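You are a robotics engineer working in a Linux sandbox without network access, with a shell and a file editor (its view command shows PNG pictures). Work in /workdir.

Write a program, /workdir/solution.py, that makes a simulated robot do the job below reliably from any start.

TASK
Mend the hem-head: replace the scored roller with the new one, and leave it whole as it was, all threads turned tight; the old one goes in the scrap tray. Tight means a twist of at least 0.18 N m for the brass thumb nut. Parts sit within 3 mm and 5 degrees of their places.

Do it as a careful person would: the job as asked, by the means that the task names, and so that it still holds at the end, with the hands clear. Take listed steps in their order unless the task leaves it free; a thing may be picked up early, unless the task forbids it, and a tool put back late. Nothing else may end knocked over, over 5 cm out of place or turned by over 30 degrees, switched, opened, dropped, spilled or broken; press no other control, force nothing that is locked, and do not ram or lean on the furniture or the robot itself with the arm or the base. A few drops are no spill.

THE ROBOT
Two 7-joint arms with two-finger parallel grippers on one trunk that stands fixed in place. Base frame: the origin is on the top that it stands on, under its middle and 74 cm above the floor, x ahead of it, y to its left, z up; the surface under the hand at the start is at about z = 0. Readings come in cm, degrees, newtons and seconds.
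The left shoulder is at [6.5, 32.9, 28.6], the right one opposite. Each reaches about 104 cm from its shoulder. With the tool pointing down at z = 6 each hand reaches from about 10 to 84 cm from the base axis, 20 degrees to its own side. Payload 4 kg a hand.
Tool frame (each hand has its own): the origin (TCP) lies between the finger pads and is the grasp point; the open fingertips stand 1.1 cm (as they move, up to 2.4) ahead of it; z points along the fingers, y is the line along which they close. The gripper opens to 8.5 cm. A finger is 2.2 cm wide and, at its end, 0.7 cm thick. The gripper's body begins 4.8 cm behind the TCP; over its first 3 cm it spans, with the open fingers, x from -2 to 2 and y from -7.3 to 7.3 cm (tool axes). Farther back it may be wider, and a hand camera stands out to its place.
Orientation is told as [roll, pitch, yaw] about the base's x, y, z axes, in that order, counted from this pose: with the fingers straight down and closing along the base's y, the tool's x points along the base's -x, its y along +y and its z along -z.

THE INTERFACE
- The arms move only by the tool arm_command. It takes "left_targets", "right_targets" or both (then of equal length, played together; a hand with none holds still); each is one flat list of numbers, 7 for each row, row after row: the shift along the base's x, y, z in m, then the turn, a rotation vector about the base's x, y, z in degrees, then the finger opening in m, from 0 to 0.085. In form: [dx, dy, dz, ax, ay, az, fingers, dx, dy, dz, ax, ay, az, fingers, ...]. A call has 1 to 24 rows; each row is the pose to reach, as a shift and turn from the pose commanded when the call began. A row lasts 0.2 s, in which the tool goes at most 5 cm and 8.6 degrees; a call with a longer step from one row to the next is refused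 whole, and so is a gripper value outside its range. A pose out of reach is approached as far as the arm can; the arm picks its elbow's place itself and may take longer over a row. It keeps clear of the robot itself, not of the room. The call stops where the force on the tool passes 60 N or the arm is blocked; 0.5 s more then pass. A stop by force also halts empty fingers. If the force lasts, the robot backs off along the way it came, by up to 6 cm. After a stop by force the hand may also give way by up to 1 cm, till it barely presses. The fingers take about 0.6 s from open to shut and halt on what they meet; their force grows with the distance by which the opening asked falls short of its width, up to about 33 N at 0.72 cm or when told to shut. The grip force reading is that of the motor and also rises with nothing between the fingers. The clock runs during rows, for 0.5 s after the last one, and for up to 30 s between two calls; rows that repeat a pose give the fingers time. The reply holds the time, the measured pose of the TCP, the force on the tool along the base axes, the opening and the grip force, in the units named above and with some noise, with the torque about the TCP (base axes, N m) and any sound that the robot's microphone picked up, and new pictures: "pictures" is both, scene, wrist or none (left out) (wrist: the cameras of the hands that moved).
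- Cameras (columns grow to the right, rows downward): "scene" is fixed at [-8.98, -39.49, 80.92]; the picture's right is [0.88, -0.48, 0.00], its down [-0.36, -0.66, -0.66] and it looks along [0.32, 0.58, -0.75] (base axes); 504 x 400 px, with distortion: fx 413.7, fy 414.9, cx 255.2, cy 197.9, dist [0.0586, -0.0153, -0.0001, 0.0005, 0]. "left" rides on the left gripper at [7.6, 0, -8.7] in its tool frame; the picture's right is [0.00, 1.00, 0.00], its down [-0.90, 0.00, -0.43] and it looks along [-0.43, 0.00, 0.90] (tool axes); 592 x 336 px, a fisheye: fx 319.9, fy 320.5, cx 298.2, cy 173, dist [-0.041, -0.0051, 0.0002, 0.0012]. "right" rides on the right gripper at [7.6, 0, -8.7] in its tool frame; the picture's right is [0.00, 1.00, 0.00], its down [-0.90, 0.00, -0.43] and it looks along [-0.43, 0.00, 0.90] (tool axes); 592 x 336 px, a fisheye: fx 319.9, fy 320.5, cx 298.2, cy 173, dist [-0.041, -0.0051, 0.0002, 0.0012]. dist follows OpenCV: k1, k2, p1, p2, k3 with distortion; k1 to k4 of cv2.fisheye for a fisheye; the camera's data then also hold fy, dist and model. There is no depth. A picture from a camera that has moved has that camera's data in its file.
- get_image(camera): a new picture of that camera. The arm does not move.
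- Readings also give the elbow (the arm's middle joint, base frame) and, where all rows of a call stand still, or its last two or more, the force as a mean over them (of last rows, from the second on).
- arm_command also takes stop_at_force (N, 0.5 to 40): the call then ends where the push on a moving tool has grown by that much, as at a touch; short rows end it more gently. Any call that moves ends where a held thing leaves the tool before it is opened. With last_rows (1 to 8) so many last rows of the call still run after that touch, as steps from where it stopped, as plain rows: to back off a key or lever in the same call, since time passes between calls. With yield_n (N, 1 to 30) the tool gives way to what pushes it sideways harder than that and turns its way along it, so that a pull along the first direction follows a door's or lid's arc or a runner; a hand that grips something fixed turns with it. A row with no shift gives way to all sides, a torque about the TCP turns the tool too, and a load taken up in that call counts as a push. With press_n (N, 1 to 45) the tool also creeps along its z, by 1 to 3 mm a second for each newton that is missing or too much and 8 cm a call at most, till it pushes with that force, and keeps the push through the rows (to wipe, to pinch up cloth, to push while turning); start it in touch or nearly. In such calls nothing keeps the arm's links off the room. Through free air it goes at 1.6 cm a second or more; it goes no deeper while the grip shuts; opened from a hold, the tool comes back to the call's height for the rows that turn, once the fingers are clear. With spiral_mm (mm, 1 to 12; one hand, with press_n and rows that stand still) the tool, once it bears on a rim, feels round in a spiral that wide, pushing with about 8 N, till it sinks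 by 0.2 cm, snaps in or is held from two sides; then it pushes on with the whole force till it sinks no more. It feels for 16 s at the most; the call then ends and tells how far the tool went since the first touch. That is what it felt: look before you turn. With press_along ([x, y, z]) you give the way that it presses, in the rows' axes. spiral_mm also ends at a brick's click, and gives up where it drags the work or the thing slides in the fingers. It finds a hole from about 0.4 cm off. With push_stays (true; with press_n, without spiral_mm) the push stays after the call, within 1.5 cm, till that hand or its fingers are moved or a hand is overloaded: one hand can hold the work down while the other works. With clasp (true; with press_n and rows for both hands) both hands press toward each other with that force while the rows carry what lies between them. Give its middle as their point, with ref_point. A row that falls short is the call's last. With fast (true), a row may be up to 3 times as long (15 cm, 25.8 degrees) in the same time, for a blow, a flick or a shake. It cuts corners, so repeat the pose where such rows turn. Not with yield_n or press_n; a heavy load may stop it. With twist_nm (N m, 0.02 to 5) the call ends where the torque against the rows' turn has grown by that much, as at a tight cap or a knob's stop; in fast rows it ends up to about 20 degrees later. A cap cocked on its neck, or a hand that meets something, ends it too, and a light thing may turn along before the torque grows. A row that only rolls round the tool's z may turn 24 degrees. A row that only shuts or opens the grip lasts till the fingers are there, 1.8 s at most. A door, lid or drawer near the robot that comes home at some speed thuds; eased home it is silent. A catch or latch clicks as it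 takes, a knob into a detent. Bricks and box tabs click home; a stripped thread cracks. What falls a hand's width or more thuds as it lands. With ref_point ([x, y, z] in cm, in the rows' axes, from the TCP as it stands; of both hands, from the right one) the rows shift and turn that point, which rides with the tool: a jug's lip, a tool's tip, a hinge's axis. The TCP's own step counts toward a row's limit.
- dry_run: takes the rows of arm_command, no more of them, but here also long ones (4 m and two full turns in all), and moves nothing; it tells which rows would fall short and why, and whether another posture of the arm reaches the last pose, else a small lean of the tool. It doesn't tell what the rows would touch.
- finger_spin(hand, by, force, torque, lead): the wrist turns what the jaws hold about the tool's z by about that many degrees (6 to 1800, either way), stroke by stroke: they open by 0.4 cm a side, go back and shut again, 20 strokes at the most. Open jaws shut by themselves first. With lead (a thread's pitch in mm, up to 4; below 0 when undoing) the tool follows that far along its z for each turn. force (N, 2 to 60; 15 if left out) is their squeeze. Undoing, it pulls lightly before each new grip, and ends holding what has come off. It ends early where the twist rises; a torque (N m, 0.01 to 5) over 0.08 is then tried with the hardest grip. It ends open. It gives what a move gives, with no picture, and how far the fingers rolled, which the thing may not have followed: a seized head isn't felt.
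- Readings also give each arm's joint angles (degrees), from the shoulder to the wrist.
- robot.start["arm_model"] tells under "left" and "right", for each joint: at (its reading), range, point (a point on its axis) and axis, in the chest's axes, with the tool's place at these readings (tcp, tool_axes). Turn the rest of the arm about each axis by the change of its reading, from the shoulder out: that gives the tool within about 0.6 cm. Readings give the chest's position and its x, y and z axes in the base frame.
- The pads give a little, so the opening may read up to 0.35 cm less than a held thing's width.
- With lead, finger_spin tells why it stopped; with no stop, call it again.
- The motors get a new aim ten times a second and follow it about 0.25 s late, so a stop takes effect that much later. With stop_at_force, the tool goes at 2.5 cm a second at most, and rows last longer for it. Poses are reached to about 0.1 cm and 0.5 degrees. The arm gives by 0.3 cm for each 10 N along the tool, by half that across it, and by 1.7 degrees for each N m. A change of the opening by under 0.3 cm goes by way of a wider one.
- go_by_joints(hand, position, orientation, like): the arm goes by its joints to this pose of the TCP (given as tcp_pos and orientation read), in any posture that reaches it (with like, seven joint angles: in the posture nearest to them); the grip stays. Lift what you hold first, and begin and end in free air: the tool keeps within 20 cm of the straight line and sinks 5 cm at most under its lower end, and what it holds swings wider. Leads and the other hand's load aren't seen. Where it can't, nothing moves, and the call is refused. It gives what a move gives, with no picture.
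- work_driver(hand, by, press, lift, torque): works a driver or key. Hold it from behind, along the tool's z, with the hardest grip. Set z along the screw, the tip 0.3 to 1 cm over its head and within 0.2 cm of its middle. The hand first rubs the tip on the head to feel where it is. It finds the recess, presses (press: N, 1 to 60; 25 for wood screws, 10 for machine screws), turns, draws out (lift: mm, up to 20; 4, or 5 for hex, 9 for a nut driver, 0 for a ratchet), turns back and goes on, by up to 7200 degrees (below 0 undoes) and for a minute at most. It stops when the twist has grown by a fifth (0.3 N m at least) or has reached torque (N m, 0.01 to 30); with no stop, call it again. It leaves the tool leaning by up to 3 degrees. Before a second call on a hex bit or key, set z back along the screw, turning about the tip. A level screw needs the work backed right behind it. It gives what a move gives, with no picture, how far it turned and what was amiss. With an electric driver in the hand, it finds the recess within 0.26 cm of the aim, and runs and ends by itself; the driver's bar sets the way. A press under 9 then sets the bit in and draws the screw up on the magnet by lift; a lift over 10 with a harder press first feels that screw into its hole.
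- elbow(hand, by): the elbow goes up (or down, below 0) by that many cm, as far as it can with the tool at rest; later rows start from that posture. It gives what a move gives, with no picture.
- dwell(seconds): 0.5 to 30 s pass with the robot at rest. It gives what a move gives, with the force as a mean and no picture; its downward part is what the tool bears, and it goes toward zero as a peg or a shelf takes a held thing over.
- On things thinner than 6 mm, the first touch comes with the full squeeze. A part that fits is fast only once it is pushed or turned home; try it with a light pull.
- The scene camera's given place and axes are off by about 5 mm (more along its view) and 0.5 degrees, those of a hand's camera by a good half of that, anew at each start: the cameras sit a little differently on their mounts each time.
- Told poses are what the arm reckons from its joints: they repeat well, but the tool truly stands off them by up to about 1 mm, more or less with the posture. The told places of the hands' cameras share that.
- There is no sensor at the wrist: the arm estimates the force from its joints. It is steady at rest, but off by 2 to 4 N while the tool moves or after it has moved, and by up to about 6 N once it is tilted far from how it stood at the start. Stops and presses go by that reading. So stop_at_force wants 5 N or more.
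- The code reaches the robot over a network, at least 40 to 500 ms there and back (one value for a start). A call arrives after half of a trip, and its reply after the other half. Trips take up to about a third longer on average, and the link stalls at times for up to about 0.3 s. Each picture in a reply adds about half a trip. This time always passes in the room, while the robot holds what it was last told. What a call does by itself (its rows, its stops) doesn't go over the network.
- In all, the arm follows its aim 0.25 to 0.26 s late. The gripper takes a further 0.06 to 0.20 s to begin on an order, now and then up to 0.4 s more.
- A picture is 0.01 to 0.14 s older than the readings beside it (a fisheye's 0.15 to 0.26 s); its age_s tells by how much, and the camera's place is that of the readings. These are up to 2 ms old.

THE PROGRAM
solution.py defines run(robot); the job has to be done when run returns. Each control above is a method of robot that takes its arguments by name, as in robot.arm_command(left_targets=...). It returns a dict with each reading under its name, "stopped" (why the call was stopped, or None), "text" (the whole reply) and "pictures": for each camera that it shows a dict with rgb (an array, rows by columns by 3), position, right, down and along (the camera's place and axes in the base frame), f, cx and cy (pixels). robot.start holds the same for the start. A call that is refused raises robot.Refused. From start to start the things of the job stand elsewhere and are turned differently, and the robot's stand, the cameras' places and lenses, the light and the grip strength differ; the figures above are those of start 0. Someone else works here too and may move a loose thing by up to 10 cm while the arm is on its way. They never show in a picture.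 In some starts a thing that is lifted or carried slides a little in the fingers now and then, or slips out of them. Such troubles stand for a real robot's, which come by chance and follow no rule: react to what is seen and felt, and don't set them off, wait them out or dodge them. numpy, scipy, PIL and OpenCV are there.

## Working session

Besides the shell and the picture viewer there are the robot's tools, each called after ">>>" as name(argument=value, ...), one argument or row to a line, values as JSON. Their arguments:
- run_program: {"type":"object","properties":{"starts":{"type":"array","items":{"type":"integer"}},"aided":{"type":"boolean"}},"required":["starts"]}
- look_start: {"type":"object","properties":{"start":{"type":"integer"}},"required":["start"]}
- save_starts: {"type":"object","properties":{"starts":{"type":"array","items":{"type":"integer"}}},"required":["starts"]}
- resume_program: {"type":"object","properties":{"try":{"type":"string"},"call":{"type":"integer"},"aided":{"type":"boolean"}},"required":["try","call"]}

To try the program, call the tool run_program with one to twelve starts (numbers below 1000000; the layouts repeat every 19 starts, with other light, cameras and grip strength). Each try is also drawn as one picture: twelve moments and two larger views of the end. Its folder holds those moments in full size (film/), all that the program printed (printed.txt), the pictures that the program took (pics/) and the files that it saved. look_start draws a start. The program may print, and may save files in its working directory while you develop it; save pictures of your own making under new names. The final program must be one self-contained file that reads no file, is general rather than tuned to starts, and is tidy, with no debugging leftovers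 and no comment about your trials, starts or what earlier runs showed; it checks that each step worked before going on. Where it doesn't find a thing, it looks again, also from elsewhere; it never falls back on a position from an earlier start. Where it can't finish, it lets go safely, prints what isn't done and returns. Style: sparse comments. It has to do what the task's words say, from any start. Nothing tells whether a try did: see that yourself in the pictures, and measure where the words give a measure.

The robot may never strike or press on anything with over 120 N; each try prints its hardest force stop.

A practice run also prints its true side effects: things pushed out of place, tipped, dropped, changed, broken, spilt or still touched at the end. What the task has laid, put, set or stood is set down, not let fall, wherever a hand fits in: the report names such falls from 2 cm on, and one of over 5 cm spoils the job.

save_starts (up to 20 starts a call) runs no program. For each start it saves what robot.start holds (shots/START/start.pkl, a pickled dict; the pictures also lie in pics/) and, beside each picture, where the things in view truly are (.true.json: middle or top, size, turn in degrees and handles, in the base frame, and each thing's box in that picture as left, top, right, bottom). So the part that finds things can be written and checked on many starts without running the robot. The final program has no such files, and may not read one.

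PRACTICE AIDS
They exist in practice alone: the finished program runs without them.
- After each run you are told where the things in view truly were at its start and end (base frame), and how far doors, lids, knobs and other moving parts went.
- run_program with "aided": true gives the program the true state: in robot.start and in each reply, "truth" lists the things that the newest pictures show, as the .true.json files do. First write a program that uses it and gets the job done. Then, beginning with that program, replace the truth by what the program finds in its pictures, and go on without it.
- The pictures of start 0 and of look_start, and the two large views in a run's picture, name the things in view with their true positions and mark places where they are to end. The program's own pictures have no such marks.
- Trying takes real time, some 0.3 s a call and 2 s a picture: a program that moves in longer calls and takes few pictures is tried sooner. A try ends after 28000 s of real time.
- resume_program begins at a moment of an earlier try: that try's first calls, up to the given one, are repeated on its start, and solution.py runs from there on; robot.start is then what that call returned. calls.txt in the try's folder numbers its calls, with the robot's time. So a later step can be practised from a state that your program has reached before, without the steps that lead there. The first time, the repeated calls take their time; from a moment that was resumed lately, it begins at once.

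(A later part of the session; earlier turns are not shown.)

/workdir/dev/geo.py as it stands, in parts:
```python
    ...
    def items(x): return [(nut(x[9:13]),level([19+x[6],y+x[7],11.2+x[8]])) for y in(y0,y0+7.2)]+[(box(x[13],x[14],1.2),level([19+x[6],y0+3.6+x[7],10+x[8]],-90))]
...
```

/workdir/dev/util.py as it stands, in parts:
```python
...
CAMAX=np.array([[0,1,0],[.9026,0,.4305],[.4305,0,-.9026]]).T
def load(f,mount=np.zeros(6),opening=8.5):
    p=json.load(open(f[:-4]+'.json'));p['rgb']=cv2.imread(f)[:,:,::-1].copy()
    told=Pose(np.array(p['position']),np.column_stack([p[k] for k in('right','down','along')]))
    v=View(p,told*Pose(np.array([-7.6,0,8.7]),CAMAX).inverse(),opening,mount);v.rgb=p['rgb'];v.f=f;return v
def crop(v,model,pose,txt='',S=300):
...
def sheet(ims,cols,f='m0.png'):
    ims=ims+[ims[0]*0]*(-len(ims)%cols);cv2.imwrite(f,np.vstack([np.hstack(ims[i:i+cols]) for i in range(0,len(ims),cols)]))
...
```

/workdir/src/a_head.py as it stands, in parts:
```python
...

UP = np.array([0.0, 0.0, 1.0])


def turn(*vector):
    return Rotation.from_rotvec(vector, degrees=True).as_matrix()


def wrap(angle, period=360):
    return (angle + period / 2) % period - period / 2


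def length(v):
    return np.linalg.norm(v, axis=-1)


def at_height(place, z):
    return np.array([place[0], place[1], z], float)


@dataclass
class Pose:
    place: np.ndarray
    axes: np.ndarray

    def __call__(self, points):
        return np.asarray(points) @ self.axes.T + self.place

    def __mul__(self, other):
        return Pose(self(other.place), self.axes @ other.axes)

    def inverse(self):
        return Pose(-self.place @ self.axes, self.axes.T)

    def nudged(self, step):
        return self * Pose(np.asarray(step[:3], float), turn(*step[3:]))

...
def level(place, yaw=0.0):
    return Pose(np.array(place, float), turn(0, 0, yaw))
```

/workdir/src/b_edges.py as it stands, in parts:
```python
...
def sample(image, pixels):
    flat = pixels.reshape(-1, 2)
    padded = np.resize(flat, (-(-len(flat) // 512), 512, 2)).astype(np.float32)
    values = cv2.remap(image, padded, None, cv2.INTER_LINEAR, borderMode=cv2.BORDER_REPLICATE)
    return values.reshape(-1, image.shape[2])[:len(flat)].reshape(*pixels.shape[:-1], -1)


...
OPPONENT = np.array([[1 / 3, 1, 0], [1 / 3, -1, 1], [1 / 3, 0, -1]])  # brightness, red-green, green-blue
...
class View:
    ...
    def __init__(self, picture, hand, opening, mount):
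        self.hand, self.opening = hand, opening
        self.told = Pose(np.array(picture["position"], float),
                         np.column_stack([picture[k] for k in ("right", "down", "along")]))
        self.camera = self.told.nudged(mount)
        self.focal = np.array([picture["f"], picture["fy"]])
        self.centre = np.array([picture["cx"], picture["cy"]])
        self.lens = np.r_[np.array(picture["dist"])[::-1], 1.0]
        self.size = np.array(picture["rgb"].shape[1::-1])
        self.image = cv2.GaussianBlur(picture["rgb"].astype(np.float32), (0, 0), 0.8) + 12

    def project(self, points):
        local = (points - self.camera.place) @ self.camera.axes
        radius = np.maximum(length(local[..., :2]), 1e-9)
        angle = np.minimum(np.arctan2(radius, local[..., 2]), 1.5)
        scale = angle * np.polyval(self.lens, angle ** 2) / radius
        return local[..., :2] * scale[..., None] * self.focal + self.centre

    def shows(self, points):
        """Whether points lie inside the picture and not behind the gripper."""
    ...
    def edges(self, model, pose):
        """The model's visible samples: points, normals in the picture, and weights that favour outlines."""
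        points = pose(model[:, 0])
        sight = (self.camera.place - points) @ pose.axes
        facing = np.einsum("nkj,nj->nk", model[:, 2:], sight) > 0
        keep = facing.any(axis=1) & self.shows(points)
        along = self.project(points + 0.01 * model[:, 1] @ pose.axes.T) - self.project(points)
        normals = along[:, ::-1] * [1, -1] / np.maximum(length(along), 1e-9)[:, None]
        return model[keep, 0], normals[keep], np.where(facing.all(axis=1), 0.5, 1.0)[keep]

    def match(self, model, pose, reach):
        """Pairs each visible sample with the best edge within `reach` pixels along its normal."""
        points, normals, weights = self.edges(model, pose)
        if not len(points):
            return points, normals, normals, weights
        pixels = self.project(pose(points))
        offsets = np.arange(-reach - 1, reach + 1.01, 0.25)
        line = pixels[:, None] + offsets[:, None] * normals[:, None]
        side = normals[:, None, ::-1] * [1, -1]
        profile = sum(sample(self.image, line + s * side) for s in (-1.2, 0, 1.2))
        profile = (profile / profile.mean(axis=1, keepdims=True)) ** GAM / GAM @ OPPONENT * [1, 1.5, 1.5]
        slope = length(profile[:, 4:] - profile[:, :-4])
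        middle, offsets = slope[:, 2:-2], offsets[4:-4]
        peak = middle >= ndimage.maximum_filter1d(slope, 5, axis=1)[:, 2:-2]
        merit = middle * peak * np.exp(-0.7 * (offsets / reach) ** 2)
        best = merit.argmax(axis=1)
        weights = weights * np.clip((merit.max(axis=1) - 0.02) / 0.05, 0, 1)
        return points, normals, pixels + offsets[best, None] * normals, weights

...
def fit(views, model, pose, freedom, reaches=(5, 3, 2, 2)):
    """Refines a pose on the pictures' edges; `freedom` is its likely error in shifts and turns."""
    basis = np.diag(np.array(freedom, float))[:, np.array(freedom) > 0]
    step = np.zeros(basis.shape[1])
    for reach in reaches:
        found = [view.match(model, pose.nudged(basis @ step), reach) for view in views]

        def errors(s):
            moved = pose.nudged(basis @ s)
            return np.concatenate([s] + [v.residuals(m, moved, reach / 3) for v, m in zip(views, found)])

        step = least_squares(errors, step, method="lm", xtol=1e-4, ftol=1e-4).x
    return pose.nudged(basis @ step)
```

```bash
cd /workdir; sed -i '/^GAM = 1/d; s/ \*\* GAM \/ GAM @/ @/' src/b_edges.py; cat > dev/col.py <<'EOF'
exec(open('dev/util.py').read())
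def disc(c,r0,r1,n=200):
    a=np.random.rand(n)*6.283;r=np.random.uniform(r0,r1,n);return np.array(c)+np.c_[r*np.cos(a),r*np.sin(a),0*a]
def col(vs,P):
    o=[]
    for v in vs:
        k=v.shows(P)
        if k.sum()>20:o.append(np.log(sample(v.image,v.project(P[k])))@OPPONENT-v.ref)
    o=np.concatenate(o);q=np.percentile(o,[5,50,95],axis=0).T;return ' '.join('[%5.2f %5.2f %5.2f]'%tuple(a) for a in q)
def ref(v):
    c=np.log(v.image[::4,::4].reshape(-1,3))@OPPONENT;c=c[c[:,0]>np.median(c[:,0])-.3];m=np.median(c,0)
    for i in range(8): m=np.median(c[length(c[:,1:]-m[1:])<.07],0)
    v.ref=m
rows={}
for s,y0,new,tray,lf in ((0,6,(30.9,8),(13.3,-12.7),(49.3,12.5)),(4,26,(5.8,14.2),(17,-.3),(44.1,31)),(5,16,(10.7,-1.6),(11,-16),(50.6,11)),(12,16,(15.4,6.2),(20.2,-11.7),(51.6,16)),(13,21,(29.9,17.4),(23.2,1.3),(48.7,31)),(16,16,(20.3,-4.1),(11,-16),(41.7,11.5))):
    vs=[load(f) for f in sorted(glob.glob(f'runs/009_start{s}/pics/*right.png'))[1:]]
    for v in vs: ref(v)
    print(s,np.array([v.ref for v in vs]).T.round(2)[1:].tolist())
    for n,V,P in(('table',vs[:2],disc([35,-27,0],0,14)),('nut',vs[3:],disc([19,y0,13],.9,1)),('bridge',vs[3:5],disc([19,y0+3.6,11.2],0,1)),('new',vs[:3],disc([*new,2],1.4,2)),('tray',vs[:3],disc([*tray,1],0,4)),('plate',vs[2:4],disc([23.5,y0,.8],0,1)),('scored',vs[2:4],disc([21.8,y0,6.2],0,.15))):
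        rows.setdefault(n,[]).append(col(V,P))
for n,r in rows.items():
    for x in r[:1]+r[2:3]+r[4:]: print('%7s'%n,x)
P='runs/005_start0/pics/%03d_right.png';Q='runs/006_start0/pics/%03d_right.png';M=np.array([0.083,-0.004,0.108,-0.245,0.315,-0.205])
for n,f,p in(('spacer',Q%206,disc([40,-30,1.2],.9,1.1)),('spacer',Q%211,disc([19.1,5.9,14.5],.9,1.1)),('bevel',Q%218,disc([40,-20,1.5],.9,2)),('bevel',Q%223,disc([19.1,5.9,15],.9,2)),('nut',Q%242,disc([30.1,-4,1.8],.7,1.2)),('nut',Q%247,disc([19.2,5.9,15.1],.7,1.2)),('new',Q%194,disc([30.9,8,2],.9,2.5)),('new',Q%199,disc([19,5.9,15.3],.9,2.5)),('scored',P%179,disc([19,6,18.5],.9,2.5)),('scored',P%184,disc([13.5,-12.4,2.4],.9,2.5))):
    v=load(f,M);ref(v);print('%7s'%n,col([v],p),v.ref)
EOF
python3 dev/col.py
```

```text
0 [[0.1, 0.1, 0.09, 0.1, 0.09, 0.1, 0.09, 0.09], [0.2, 0.2, 0.18, 0.19, 0.18, 0.19, 0.19, 0.19]]
4 [[0.16, 0.15, 0.15, 0.15, 0.15, 0.15, 0.1, 0.15], [0.28, 0.27, 0.27, 0.26, 0.25, 0.27, 0.13, 0.27]]
5 [[0.17, 0.17, 0.17, 0.17, 0.16, 0.17, 0.17, 0.16], [0.27, 0.27, 0.26, 0.26, 0.25, 0.27, 0.26, 0.26]]
12 [[0.12, 0.12, 0.11, 0.11, 0.11, 0.12, 0.11, 0.11], [0.21, 0.2, 0.2, 0.2, 0.2, 0.2, 0.2, 0.2]]
13 [[0.13, 0.12, 0.12, 0.12, 0.11, 0.12, 0.12, 0.12], [0.28, 0.27, 0.27, 0.26, 0.25, 0.27, 0.27, 0.27]]
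16 [[0.05, 0.1, 0.1, 0.09, 0.09, 0.1, 0.05, 0.09], [0.06, 0.19, 0.19, 0.19, 0.18, 0.19, 0.05, 0.19]]
  table [-0.18 -0.05  0.09] [-0.01  0.00  0.02] [-0.01  0.01  0.03]
  table [-0.22 -0.08  0.04] [-0.00  0.01  0.02] [-0.00  0.01  0.02]
  table [-0.26 -0.10  0.02] [-0.00  0.01  0.02] [-0.00  0.00  0.01]
  table [-0.35 -0.20  0.09] [-0.00  0.01  0.06] [-0.00  0.01  0.15]
    nut [-0.97 -0.72 -0.26] [ 0.11  0.16  0.20] [ 0.54  0.57  0.63]
    nut [-1.03 -0.87 -0.37] [ 0.10  0.16  0.18] [ 0.35  0.55  0.62]
    nut [-0.87 -0.77 -0.28] [ 0.10  0.16  0.19] [ 0.24  0.56  0.62]
    nut [-0.96 -0.69 -0.07] [ 0.11  0.16  0.23] [ 0.53  0.57  0.74]
 bridge [-0.73 -0.51 -0.41] [-0.45 -0.41 -0.38] [-0.63 -0.60 -0.59]
 bridge [-0.88 -0.71 -0.54] [-0.44 -0.41 -0.37] [-0.63 -0.61 -0.58]
 bridge [-0.81 -0.55 -0.48] [-0.46 -0.42 -0.39] [-0.64 -0.61 -0.60]
 bridge [-0.70 -0.50 -0.42] [-0.44 -0.40 -0.38] [-0.63 -0.61 -0.59]
    new [ 0.34  0.48  0.54] [-0.10 -0.10 -0.08] [-0.21 -0.20 -0.18]
    new [-0.81 -0.59 -0.19] [-0.09 -0.04  0.03] [-0.23 -0.19 -0.15]
    new [ 0.58  0.60  0.64] [-0.12 -0.12 -0.11] [-0.27 -0.25 -0.23]
    new [-0.45 -0.26  0.70] [-0.08 -0.02  0.03] [-0.21 -0.15 -0.02]
   tray [-0.74 -0.52 -0.45] [ 0.84  1.00  1.11] [-0.10 -0.07 -0.03]
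   tray [-0.75 -0.59 -0.51] [ 0.88  1.01  1.12] [-0.10 -0.07 -0.04]
   tray [-0.57 -0.29 -0.16] [ 0.62  0.72  0.89] [-0.17 -0.14 -0.11]
   tray [-0.81 -0.69 -0.43] [ 0.90  1.03  1.14] [-0.10 -0.06  0.07]
  plate [-0.20 -0.10 -0.01] [-0.11 -0.10 -0.10] [-0.11 -0.10 -0.09]
  plate [-0.23 -0.15 -0.04] [-0.11 -0.10 -0.10] [-0.12 -0.11 -0.10]
  plate [-0.12 -0.04  0.02] [-0.11 -0.11 -0.10] [-0.12 -0.11 -0.10]
  plate [-0.23 -0.14 -0.05] [-0.12 -0.11 -0.11] [-0.11 -0.11 -0.10]
 scored [-1.05 -0.89 -0.81] [ 0.15  0.22  0.24] [ 0.06  0.12  0.13]
 scored [-0.89 -0.81 -0.72] [ 0.18  0.21  0.23] [ 0.05  0.08  0.11]
 scored [-0.74 -0.68 -0.59] [ 0.20  0.21  0.24] [ 0.04  0.07  0.11]
 scored [-1.12 -0.89 -0.74] [ 0.07  0.18  0.20] [-0.01  0.08  0.13]
 spacer [-0.92 -0.65 -0.47] [ 0.23  0.25  0.27] [ 0.48  0.51  0.56] [5.096 0.099 0.2  ]
 spacer [-1.41 -1.10 -0.95] [ 0.25  0.28  0.31] [ 0.51  0.57  0.63] [5.086 0.097 0.192]
  bevel [-1.01 -0.91 -0.65] [-0.05 -0.03  0.01] [-0.21 -0.17 -0.08] [5.092 0.098 0.197]
  bevel [-1.47 -1.03 -0.49] [-0.05 -0.01  0.13] [-0.20 -0.17 -0.07] [5.098 0.097 0.192]
    nut [-1.02 -0.97 -0.89] [ 0.16  0.18  0.20] [ 0.58  0.62  0.68] [5.146 0.097 0.196]
    nut [-1.12 -0.96 -0.88] [ 0.15  0.17  0.19] [ 0.57  0.61  0.66] [5.107 0.095 0.19 ]
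    new [-0.61 -0.34  0.22] [-0.05 -0.02  0.01] [-0.18 -0.16 -0.13] [5.053 0.094 0.191]
    new [-0.81 -0.47 -0.33] [-0.02  0.01  0.05] [-0.15 -0.11 -0.09] [5.148 0.097 0.192]
 scored [-1.34 -1.07 -0.81] [ 0.23  0.26  0.28] [ 0.13  0.16  0.20] [5.179 0.097 0.189]
 scored [-0.99 -0.67 -0.43] [ 0.23  0.26  0.27] [ 0.10  0.14  0.17] [5.12  0.102 0.199]
```

```bash
cd /workdir; rm src/b_edges.py; python3 - <<'EOF'
s=open('src/a_head.py').read()
s=s.replace('''UP = np.array([0.0, 0.0, 1.0])

''','''UP = np.array([0.0, 0.0, 1.0])

SHOULDER = np.array([6.0, -33.0, 28.6])
WRIST_RISE = 31.0           # from the TCP up to the wrist joint
FOLDED = 25.2               # the wrist comes no nearer to the shoulder
EASY_YAW = -140.0           # the wrist turns freely by 90 degrees either way from here
STROKE = 150.0
WIDE = 8.5

STUD_GAP = 7.2
STUD_TOP = 12.4
PLATE_TOP = 0.8
PITCH = 0.125
THREAD = 0.72               # how far a nut travels on its thread
TWISTS = (0.3, 0.24, 0.2)   # N m, the first that the grip can give

# Red-green and green-blue log ratios relative to the table's, and their spreads.
TABLE = (0.0, 0.0, 0.06, 0.065)
BRASS = (0.16, 0.56, 0.24, 0.36)
BRONZE = (0.25, 0.52, 0.24, 0.33)
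BLUE = (-0.41, -0.61, 0.3, 0.33)
STEEL = (-0.03, -0.2, 0.15, 0.13)
RUST = (0.24, 0.13, 0.14, 0.16)
RED = (0.95, -0.08, 0.55, 0.3)
GREEN = (-0.105, -0.105, 0.035, 0.045)
OPPONENT = np.array([[1 / 3, 1, 0], [1 / 3, -1, 1], [1 / 3, 0, -1]], np.float32)


class Setback(Exception):
    """A step went wrong and may be tried again."""


# ---------------------------------------------------------------- geometry
''')
open('src/a_head.py','w').write(s)
EOF
cat > src/b_parts.py <<'EOF'
def hand_pose(state):
    """A state is x, y, z, lean about x and y, yaw. The hand's z is up, its y the closing line, its camera at -x."""
    return Pose(np.array(state[:3], float), turn(state[3], state[4], 0) @ turn(0, 0, state[5]))


def hand_state(pose):
    swing = Rotation.align_vectors([pose.axes[:, 2]], [UP])[0]
    yaw = Pose(pose.place, swing.as_matrix().T @ pose.axes).yaw
    return np.r_[pose.place, swing.as_rotvec(degrees=True)[:2], EASY_YAW + wrap(yaw - EASY_YAW)]


def upright(place, yaw):
    """The state at this place, leaning away from the shoulder only where the arm cannot fold further."""
    out = at_height(place - SHOULDER, 0)
    axis = np.cross(UP, out / length(out))
    for lean in range(40):
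        state = np.r_[place, lean * axis[:2], yaw]
        if length(hand_pose(state)(WRIST_RISE * UP) - SHOULDER) >= FOLDED:
            break
    return state


def raised(state, by):
    return state + [0, 0, by, 0, 0, 0]


def fingertip(opening):
    """How far the fingertips stand ahead of the TCP."""
    return np.interp(opening, [0.5, 3.0, 4.3, 5.6, 7.0, 8.5], [2.43, 2.36, 2.22, 1.98, 1.63, 1.1])


def gripper_solids(opening):
    """Corner points of the fingers and their links, in the hand's frame."""
    y, z = opening / 2, -fingertip(opening)
    finger = [(y, z), (y + 0.8, z), (y + 1.7, z + 1), (y + 2.2, z + 4), (y, z + 4)]
    links = [(y, z + 4), (y + 3.2, z + 4.2), (y + 3.4, z + 6), (6.5, 8), (0, 8), (0, 4.8)]
    return [np.array([(x, side * a, b) for a, b in outline for x in (-half, 0, half)])
            for outline, half in ((finger, 1.15), (links, 2.0)) for side in (-1, 1)]


def hand_points(opening):
    camera = [(x, y, 6.5) for x in (-9.8, -7.6, -5.4) for y in (-2.2, 0, 2.2)]
    wrist = [(x, y, 15) for x in (-8.5, -3) for y in (-4.5, 0, 4.5)] + [(4.5, y, 9) for y in (-3, 0, 3)]
    return np.concatenate([*gripper_solids(opening), camera, wrist])


# ---------------------------------------------------------------- parts
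# An edge model has a row per sample: point, tangent and the normals of the two faces that meet there.

def ring(radius, z, face_a, face_b, count=48, x=0.0):
    """A circular edge; the faces' normals are given as (outward, upward)."""
    angle = np.linspace(0, 2 * np.pi, count, endpoint=False)
    out = np.column_stack([np.cos(angle), np.sin(angle), np.zeros(count)])
    faces = [a * out + b * UP for a, b in (face_a, face_b)]
    return np.stack([radius * out + [x, 0, z], np.cross(UP, out), *faces], axis=1)


def bore(radius, low, high, x=0.0):
    return [ring(radius, low, (0, -1), (0, -1), 24, x), ring(radius, high, (0, 1), (0, 1), 24, x)]


def drum(radius, low, high):
    return [ring(radius, low, (0, -1), (1, 0)), ring(radius, high, (0, 1), (1, 0))]


def box(*size):
    half, unit = np.array(size) / 2, np.eye(3)
    return [np.array([[(s * unit[i] + a * unit[j] + b * unit[k] + UP) * half, unit[i], a * unit[j], b * unit[k]]
                      for s in np.linspace(-0.85, 0.85, count)])
            for i, j, k, count in ((0, 1, 2, 24), (1, 2, 0, 12), (2, 0, 1, 3)) for a in (-1, 1) for b in (-1, 1)]


@dataclass(eq=False)
class Part:
    """A part's frame has its origin in the middle of its foot."""
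    name: str
    size: tuple
    colour: tuple
    edges: np.ndarray
    grip: float = 0.0       # height of the fingertips over the foot when it is held
    seat: float = 0.0       # height of the foot in the assembled head
    station: float = 0.0    # distance from the shaft toward the second stud
    pose: Pose = None       # where it was last seen

    def __post_init__(self):
        self.edges = np.concatenate(self.edges)
        self.length, self.width, self.height = self.size
        self.round = self.length == self.width
        self.threaded = self.colour == BRASS


def make_parts():
    roller = drum(2.75, 0.05, 1.95) + bore(0.7, 0.05, 1.95)
    spacer = drum(1.26, 0.05, 1.15) + bore(0.68, 0.05, 1.15)
    bevel = [ring(2.46, 0.03, (0, -1), (1, 0)), ring(2.5, 0.6, (1, 0), (0.8, 0.6)),
             ring(1.6, 1.8, (0, 1), (0.8, 0.6)), *bore(0.7, 0.05, 1.75)]
    bridge = box(10.4, 2.98, 1.2) + bore(0.47, 0, 1.2, STUD_GAP / 2) + bore(0.47, 0, 1.2, -STUD_GAP / 2)
    nut = drum(1.485, 0.8, 1.75) + bore(0.445, 0.05, 1.75)
    return (Part("scrap tray", (13, 11, 2.8), RED, box(13, 11, 2.8)),
            Part("scored roller", (5.6, 5.6, 2.0), RUST, roller, 0.9, 4.9),
            Part("new roller", (5.6, 5.6, 2.0), STEEL, roller, 0.9, 4.9),
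            Part("spacer", (2.6, 2.6, 1.2), BRONZE, spacer, 0.22, 6.9),
            Part("bevelled roller", (5.0, 5.0, 1.8), STEEL, bevel, 0.12, 8.1),
            Part("bridge", (10.4, 3.0, 1.2), BLUE, bridge, 0.22, 10.0, STUD_GAP / 2),
            Part("shaft nut", (3.0, 3.0, 1.8), BRASS, nut, 0.35, 11.2),
            Part("post nut", (3.0, 3.0, 1.8), BRASS, nut, 0.35, 11.2, STUD_GAP))


EOF
cat > src/c_vision.py <<'EOF'
# ---------------------------------------------------------------- vision

def sample(image, pixels):
    flat = pixels.reshape(-1, 2)
    padded = np.resize(flat, (len(flat) // 512 + 1, 512, 2)).astype(np.float32)
    values = cv2.remap(image, padded, None, cv2.INTER_LINEAR, borderMode=cv2.BORDER_REPLICATE)
    return values.reshape(-1, *image.shape[2:])[:len(flat)].reshape(pixels.shape[:-1] + image.shape[2:])


def is_colour(tint, colour):
    return length((tint - colour[:2]) / colour[2:]) < 1


class View:
    """A picture of the hand's fisheye camera. `mount` corrects the camera's told pose."""

    def __init__(self, picture, mount, hidden_by=()):
        self.told = Pose(np.array(picture["position"], float),
                         np.column_stack([picture[k] for k in ("right", "down", "along")]))
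        self.camera = self.told.nudged(mount)
        self.focal = np.array([picture["f"], picture["fy"]])
        self.centre = np.array([picture["cx"], picture["cy"]])
        self.lens = np.r_[np.array(picture["dist"])[::-1], 1.0]
        self.image = cv2.GaussianBlur(picture["rgb"].astype(np.float32), (0, 0), 0.8) + 12
        self.open = np.zeros(self.image.shape[:2], np.float32)
        self.open[4:-4, 12:-12] = 1
        for solid in hidden_by:
            self.hide(solid)

    def hide(self, solid):
        outline = cv2.convexHull(np.round(self.project(solid)).astype(np.int32))
        cv2.fillConvexPoly(self.open, outline, 0)
        cv2.polylines(self.open, [outline], True, 0, 5)

    def project(self, points):
        local = (points - self.camera.place) @ self.camera.axes
        radius = np.maximum(length(local[..., :2]), 1e-9)
        angle = np.minimum(np.arctan2(radius, local[..., 2]), 1.5)
        scale = angle * np.polyval(self.lens, angle ** 2) / radius
        return local[..., :2] * scale[..., None] * self.focal + self.centre

    def shows(self, points):
        return sample(self.open, self.project(points)) > 0.5

    def tint(self, points):
        return np.log(sample(self.image, self.project(points))) @ OPPONENT[:, 1:]

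    def edges(self, model, pose):
        """The model's visible samples: points, normals in the picture, and weights that favour outlines."""
        points = pose(model[:, 0])
        sight = (self.camera.place - points) @ pose.axes
        facing = np.einsum("nkj,nj->nk", model[:, 2:], sight) > 0
        keep = facing.any(axis=1) & self.shows(points)
        along = self.project(points + 0.01 * model[:, 1] @ pose.axes.T) - self.project(points)
        normals = along[:, ::-1] * [1, -1] / np.maximum(length(along), 1e-9)[:, None]
        return model[keep, 0], normals[keep], np.where(facing.all(axis=1), 0.5, 1.0)[keep]

    def match(self, model, pose, reach):
        """Pairs each visible sample with the best edge within `reach` pixels along its normal."""
        points, normals, weights = self.edges(model, pose)
        pixels = self.project(pose(points))
        offsets = np.arange(-reach - 1, reach + 1.01, 0.25)
        line = pixels[:, None] + offsets[:, None] * normals[:, None]
        side = normals[:, None, ::-1] * [1, -1]
        profile = sum(sample(self.image, line + s * side) for s in (-1.2, 0, 1.2))
        profile = profile / profile.mean(axis=1, keepdims=True) @ OPPONENT * [1, 1.5, 1.5]
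        slope = length(profile[:, 4:] - profile[:, :-4])
        middle, offsets = slope[:, 2:-2], offsets[4:-4]
        peak = middle >= ndimage.maximum_filter1d(slope, 5, axis=1)[:, 2:-2]
        merit = middle * peak * np.exp(-0.7 * (offsets / reach) ** 2)
        weights = weights * np.clip((merit.max(axis=1) - 0.02) / 0.05, 0, 1)
        return points, normals, pixels + offsets[merit.argmax(axis=1), None] * normals, weights

    def misses(self, matches, pose):
        points, normals, targets, _ = matches
        return np.sum((self.project(pose(points)) - targets) * normals, axis=1)

    def residuals(self, matches, pose, reach):
        miss = self.misses(matches, pose) * 3 / reach
        return matches[3] * np.sign(miss) * np.sqrt(np.log1p(miss ** 2))


def support(views, model, pose):
    """The share of the visible model that lies on edges of the pictures."""
    found = total = 0.0
    for view in views:
        matches = view.match(model, pose, 3)
        found += np.sum(matches[3] * np.exp(-0.5 * view.misses(matches, pose) ** 2))
        total += view.edges(model, pose)[2].sum()
    return found / max(total, 45)


def fit(views, model, pose, freedom, reaches=(6, 4, 2, 2)):
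    """Refines a pose on the pictures' edges; `freedom` is its likely error in shifts and turns."""
    basis = np.diag(np.array(freedom, float))[:, np.array(freedom) > 0]
    step = np.zeros(basis.shape[1])

    def errors(trial, found, reach):
        moved = pose.nudged(basis @ trial)
        return np.concatenate([trial] + [v.residuals(m, moved, reach) for v, m in zip(views, found)])

    for reach in reaches:
        found = [view.match(model, pose.nudged(basis @ step), reach) for view in views]
        step = least_squares(errors, step, method="lm", ftol=1e-4, args=(found, reach)).x
    pose = pose.nudged(basis @ step)
    return support(views, model, pose), pose


def calibrate(views, model, pose):
    """Fits the camera's mount together with the place of a fixed model that was seen from all round."""
    spread = np.array([0.3, 0.3, 0.3, 0.3, 0.3, 0.3, 1, 1, 0.01, 0.01, 0.01, 5])
    step = np.zeros(12)

    def apply(trial):
        for view in views:
            view.camera = view.told.nudged((trial * spread)[:6])
        return pose.nudged((trial * spread)[6:])

    def errors(trial, found, reach):
        moved = apply(trial)
        return np.concatenate([trial] + [v.residuals(m, moved, reach) for v, m in zip(views, found)])

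    for reach in (20, 14, 10, 7, 5, 3, 2, 2):
        moved = apply(step)
        found = [view.match(model, moved, reach) for view in views]
        step = least_squares(errors, step, method="lm", ftol=1e-5, args=(found, reach)).x
    moved = apply(step)
    return support(views, model, moved), moved, (step * spread)[:6]


def plane(low, high, pitch, z):
    x, y = np.meshgrid(np.arange(low[0], high[0], pitch), np.arange(low[1], high[1], pitch), indexing="ij")
    return np.dstack([x, y, np.full(x.shape, float(z))])


def footprint(part, pose, points, margin=0.0):
    local = level(pose(part.height / 2 * UP), pose.yaw).inverse()(points)
    if part.round:
        return length(local[..., :2]) < part.width / 2 + margin
    return np.all(np.abs(local[..., :2]) < np.array(part.size[:2]) / 2 + margin, axis=-1)


def patches(share, seen, points, part, count):
    """The level poses at which a map of colour shares best matches the part's footprint."""
    pitch = points[1, 0, 0] - points[0, 0, 0]
    half = pitch * np.ceil((length(np.array(part.size[:2])) / 2 + 2) / pitch)
    kernel = plane((-half, -half), (half + pitch / 2, half + pitch / 2), pitch, 0)

    def mean_in(mask):
        weights = (mask / mask.sum()).astype(np.float32)
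        found, shown = (cv2.filter2D(m.astype(np.float32), -1, weights, borderType=cv2.BORDER_CONSTANT)
                        for m in (share, seen))
        return found / np.maximum(shown, 0.6)

    yaws = [0] if part.round else range(0, 180, 5)
    scores = []
    for yaw in yaws:
        inside, near, around = (footprint(part, level((0, 0, 0), yaw), kernel, m) for m in (0, 0.2, 1.4))
        scores.append(mean_in(inside) - mean_in(around & ~near))
    best, turned = np.max(scores, axis=0), np.argmax(scores, axis=0)
    peaks = np.argwhere((best == ndimage.maximum_filter(best, int(2.5 / pitch))) & (best > 0.2))
    peaks = sorted(map(tuple, peaks), key=lambda peak: -best[peak])[:count]
    return [(best[peak], level(points[peak], yaws[turned[peak]])) for peak in peaks]


EOF
cat > src/d_bench.py <<'EOF'
# ---------------------------------------------------------------- the bench

class Bench:
    """What is known of the table: its colour, its bare areas, the head and the loose parts."""
    LOW, HIGH, CELL = np.array([-12.0, -52.0]), np.array([66.0, 64.0]), 0.5
    # In the head's frame, whose x runs from the shaft to the post: from, to, half width, top.
    HEAD = ((-6.5, 31.5, 6.5, PLATE_TOP), (-2.5, 18, 2.2, 4.6), (10.5, 18, 2.0, 9.5),
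            (17, 28, 4.5, 11.0), (27.5, 31, 5.5, 12.5))

    def __init__(self, parts):
        self.parts, self.tray = parts, parts[0]
        self.cells = plane(self.LOW, self.HIGH, self.CELL, 0)
        self.bare = np.zeros(self.cells.shape[:2], bool)
        self.leaflet = np.zeros(self.cells.shape[:2])
        self.table_tint = np.zeros(2)
        self.head = None

    def lookup(self, grid, points):
        index = np.round((np.asarray(points)[..., :2] - self.LOW) / self.CELL).astype(int)
        index = np.clip(index, 0, np.array(grid.shape) - 1)
        return grid[index[..., 0], index[..., 1]]

    def distance(self, mask):
        return ndimage.distance_transform_edt(~mask) * self.CELL

    def learn_tint(self, views):
        points = plane((12, -40), (40, 5), 1, 0)
        tints = np.concatenate([view.tint(points)[view.shows(points)] for view in views])
        self.table_tint = np.median(tints, axis=0)
        for _ in range(3):
            self.table_tint = np.median(tints[is_colour(tints - self.table_tint, TABLE)], axis=0)

    def share(self, views, points, colour):
        """For each point, the share of the views showing it in which it has this colour, and whether any does."""
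        hits = shown = 0
        for view in views:
            seen, tint = view.shows(points), view.tint(points) - self.table_tint
            hits = hits + (seen & is_colour(tint, colour) & ~is_colour(tint, GREEN))
            shown = shown + seen
        return hits / np.maximum(shown, 1), shown > 0

    def observe(self, views, span=np.inf):
        share, seen = self.share(views, self.cells, TABLE)
        seen &= length((self.cells - views[0].camera.place)[..., :2]) < span
        self.bare[seen] = share[seen] > 0.3
        self.bare = ndimage.median_filter(self.bare, 3)

    def map_leaflet(self):
        """Large covered or unseen areas beyond the head count as a board that leans away from the robot."""
        covered = ~self.bare & (self.cells[..., 0] > self.head.place[0] + 8)
        if self.tray.pose:
            covered &= ~footprint(self.tray, self.tray.pose, self.cells, 2)
        covered &= self.distance(self.distance(~covered) > 4.5) < 7.5
        self.leaflet = np.minimum(2.9 * self.CELL * np.cumsum(covered, axis=0), 27) * covered

    def fixed_heights(self):
        local = self.head.inverse()(self.cells)
        heights = np.zeros(self.bare.shape)
        for start, end, half, top in self.HEAD:
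            heights[(local[..., 0] > start) & (local[..., 0] < end) & (np.abs(local[..., 1]) < half)] = top
        return heights

    def floor(self, place):
        """The height of the surface on which a loose part would lie here."""
        if self.tray.pose and footprint(self.tray, self.tray.pose, place, -1):
            return 0.4
        return self.lookup(self.fixed_heights(), place)

    def heights(self, without=None):
        """A map of how high things reach."""
        heights = self.fixed_heights()
        unknown = ~self.bare & (self.distance(heights > 0) > 1)
        for part in self.parts:
            if part.pose:
                unknown &= ~footprint(part, part.pose, self.cells, 2)
        layers = [heights, 3.0 * unknown, self.leaflet]
        for part in self.parts:
            if part.pose and part is not without:
                covered = footprint(part, part.pose, self.cells)
                if part is self.tray:
                    covered &= ~footprint(part, part.pose, self.cells, -0.7)
                layers.append(covered * part.pose(part.edges[:, 0])[:, 2].max())
        posts = [(self.head((x, 0, 0)), 1.0, STUD_TOP) for x in (0, STUD_GAP)]
        robot = [(SHOULDER, 5.5, 30), (SHOULDER * [1, -1, 1], 5.5, 30), (np.zeros(3), 5.5, 14)]
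        layers += [top * (length((self.cells - place)[..., :2]) < radius) for place, radius, top in posts + robot]
        return np.max(layers, axis=0)

    def clearances(self, states, opening, without=None):
        """For each state, how far the hand stays sideways from anything as high as itself."""
        heights = self.heights(without)
        points = np.array([hand_pose(state)(hand_points(opening)) for state in states])
        tiers = np.array([0.05, PLATE_TOP + 0.05, 1.5, 2.2, 3.2, 4.7, 6, 7.5, 9, 11.1, 13.2, 16, 20])
        tier = np.maximum(np.searchsorted(tiers, points[..., 2]) - 1, 0)
        gaps = np.zeros(tier.shape)
        for k in np.unique(tier):
            solid = heights > tiers[k]
            gaps[tier == k] = self.lookup(self.distance(solid) - self.distance(~solid), points[tier == k])
        return gaps.min(axis=1)

    def roomiest(self, states, opening, without=None):
        awkward = np.abs(np.array(states)[:, 5] - EASY_YAW) / 150
        return states[np.argmax(np.minimum(self.clearances(states, opening, without), 2.5) - awkward)]

    def route(self, start, goal, points, without=None):
        """States from start to goal that keep the given points of the hand just above whatever is below them."""
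        heights = ndimage.maximum_filter(self.heights(without), 7)
        count = int(max(length((goal - start)[:2]) / 2, length((goal - start)[3:]) / 8)) + 2
        states = np.linspace(start, goal, count)
        lowest = min(start[2], goal[2])
        for state in states:
            offsets = hand_pose(state)(points) - state[2] * UP
            wrist = hand_pose(state)(WRIST_RISE * UP) - state[2] * UP - SHOULDER
            unfolded = np.sqrt(max(FOLDED ** 2 - length(wrist[:2]) ** 2, 0)) - wrist[2]
            clear = np.max(np.maximum(self.lookup(heights, offsets), 2.4) + 1.5 - offsets[:, 2])
            state[2] = max(lowest, unfolded, clear)
        ramp = 4.0 * np.abs(np.subtract.outer(np.arange(count), np.arange(count)))
        states[:, 2] = np.max(ndimage.maximum_filter1d(states[:, 2], 3) - ramp, axis=1)
        return [*states, goal]

    def room_for(self, part):
        """A map of how much room is to spare round a part that is laid down."""
        heights = self.heights(part)
        reach = length((self.cells - SHOULDER)[..., :2])
        return np.min([self.distance(~self.bare | (heights > 0)) - part.length / 2 - 3,
                       self.distance(heights > 5) - 10, reach - 25, 62 - reach,
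                       self.cells[..., 0] - 12], axis=0)

    def free_spot(self, part):
        room = self.room_for(part)
        cost = length(self.cells - self.head.place) - 5 * np.minimum(room, 1.5) + 1000 * (room < 0)
        if cost.min() > 500:
            raise Setback(f"there is no room to lay the {part.name} down")
        return self.cells[np.unravel_index(cost.argmin(), cost.shape)]

    def seat(self, part):
        return self.head * level((part.station, 0, part.seat))

    def on_head(self, part):
        return part.pose is not None and length((part.pose.place - self.seat(part).place)[:2]) < 0.5 \
            and part.seat - 0.5 < part.pose.place[2] < STUD_TOP

    def find_head(self, views, bridge, model):
        """The bridge under two brass nuts; the shaft is at the end away from the red spring."""
        points = plane(self.LOW, self.HIGH, 0.25, bridge.seat + bridge.height)
        found = []
        for _, guess in patches(*self.share(views, points, BLUE), points, bridge, 4):
            for shift in np.arange(-3, 3.1, 0.25):
                for yaw in np.r_[-10:11:5, 170:191:5]:
                    head = level(at_height(guess((shift, 0, 0)), 0), guess.yaw + yaw) * level((-STUD_GAP / 2, 0, 0))
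                    nuts = [self.share(views, head(ring(1.1, 13, (0, 1), (0, 1), x=x)[:, 0]), BRASS)[0].mean()
                            for x in (0, STUD_GAP)]
                    spring = self.share(views, head(plane((13, -1), (17, 1), 0.25, 8)), RED)[0].mean()
                    if min(nuts) > 0.3 and spring > 0.1:
                        found.append((sum(nuts) + spring, head))
        if not found:
            return None
        return fit(views, model, max(found, key=lambda f: f[0])[1], (1, 1, 0, 0, 0, 10))[1]

    def find(self, views, part, near=None):
        """The best match of a loose part, lying flat, as (support, pose)."""
        low, high = (self.LOW, self.HIGH) if near is None else (near - 16, near + 16)
        points = plane(low, high, 0.2, part.height * 0.8)
        others = [p for p in self.parts if p.pose and p not in (part, self.tray) and not self.on_head(p)]
        found = [(0.0, None)]
        for score, guess in patches(*self.share(views, points, part.colour), points, part, 6):
            if part is not self.tray and any(length((p.pose.place - guess.place)[:2]) < 1.5 for p in others):
                continue
            guess.place[2] = 0 if part is self.tray else self.floor(guess.place)
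            if guess.place[2] <= PLATE_TOP and self.lookup(self.leaflet, guess.place) < 15:
                quality, pose = fit(views, part.edges, guess, (1, 1, 0, 0, 0, 0 if part.round else 10), (9, 6, 4, 2, 2))
                found.append((quality * min(1, score / 0.4), pose))
        return max(found, key=lambda f: f[0])


EOF
python3 - <<'EOF'
s=open('/workdir/dev/util.py').read()
s=s.replace("v=View(p,told*Pose(np.array([-7.6,0,8.7]),CAMAX).inverse(),opening,mount);","hand=told*Pose(np.array([-7.6,0,8.7]),CAMAX).inverse();v=View(p,mount,[hand(s) for s in gripper_solids(opening)]);v.hand=hand;")
open('/workdir/dev/util.py','w').write(s)
EOF
cat > dev/t1.py <<'EOF'
exec(open('dev/util.py').read())
import time
ims=[]
for s,y0,new,tray in ((0,6,(30.9,8),(13.3,-12.7)),(4,26,(5.8,14.2),(17,-.3)),(5,16,(10.7,-1.6),(11,-16)),(12,16,(15.4,6.2),(20.2,-11.7)),(13,21,(29.9,17.4),(23.2,1.3)),(16,16,(20.3,-4.1),(11,-16))):
    t=time.time()
    fs=sorted(glob.glob(f'runs/009_start{s}/pics/*right.png'))[1:];vs=[load(f) for f in fs]
    parts=make_parts();b=Bench(parts);b.learn_tint(vs[:3])
    m=[]
    for p in parts[5:]:
        e=(p.edges if p.round else np.concatenate(box(10.4,2.98,1.2))).copy();e[:,0]+=[p.station,0,p.seat];m.append(e)
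    m=np.concatenate(m)
    h=b.find_head(vs[2:3],parts[5],m)
    q,b.head,mount=calibrate(vs[3:],m,h)
    vs=[load(f,mount) for f in fs]
    b.observe(vs[:3]);qt,b.tray.pose=b.find(vs[:3],b.tray);b.map_leaflet();qn,parts[2].pose=b.find(vs[:3],parts[2])
    print(s,h.place[:2],round(h.yaw),round(q,2),b.head.place[:2],round(b.head.yaw,2),'tray',round(qt,2),b.tray.pose.place[:2]-tray,'new',round(qn,2),parts[2].pose.place[:2]-new,round(time.time()-t,1))
    for p in parts[:2:-1]: p.pose=level(b.free_spot(p))
    H=b.heights();i=np.dstack([np.clip(H*9,0,255),b.bare*120,(H>0)*150]).astype(np.uint8);ims.append(cv2.resize(i[::-1,::-1],None,fx=2,fy=2,interpolation=0))
sheet(ims,3)
v=vs[5];A=[]
for z in (.8,10.5):
    P=b.head(plane((-10,-10),(36.4,10),.1,z));A.append(np.clip(sample(vs[2].image,vs[2].project(P)),0,255).astype(np.uint8).transpose(1,0,2)[:,:,::-1].copy())
    for x in range(0,464,50):cv2.line(A[-1],(x,0),(x,200),(0,255,0),1)
    for x in range(0,200,50):cv2.line(A[-1],(0,x),(464,x),(0,255,0),1)
A.append(cv2.resize((v.rgb[:,:,::-1]*(1-.0*v.open[...,None])+(1-v.open[...,None])*[0,50,0]).clip(0,255).astype(np.uint8)[136:],(464,200)))
cv2.imwrite('m0.png',np.vstack([cv2.imread('m0.png'),np.hstack(A)]))
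EOF
python3 dev/t1.py 2>&1 | tail
```

```text
0 [19.062  6.264] 90 0.74 [18.903  6.031] 89.61 tray 0.57 [-0.15 -0.01] new 0.74 [-0.053 -0.189] 4.2
4 [19.174 25.127] 90 0.74 [18.984 26.015] 89.96 tray 0.72 [ 0.046 -0.037] new 0.9 [-0.026 -0.026] 4.6
5 [19.229 15.746] 90 0.73 [18.952 15.94 ] 89.91 tray 0.72 [-0.298 -0.062] new 0.82 [-0.194 -0.084] 4.5
12 [18.865 15.978] 90 0.77 [19.056 15.981] 89.91 tray 0.77 [ 0.073 -0.038] new 0.82 [ 0.07 -0.01] 4.3
13 [19.332 20.871] 90 0.77 [18.971 20.949] 90.15 tray 0.72 [-0.009  0.018] new 0.81 [ 0.114 -0.002] 4.6
16 [18.929 15.884] 90 0.71 [18.901 16.03 ] 89.78 tray 0.66 [-0.099 -0.117] new 0.73 [0.088 0.027] 4.6
```

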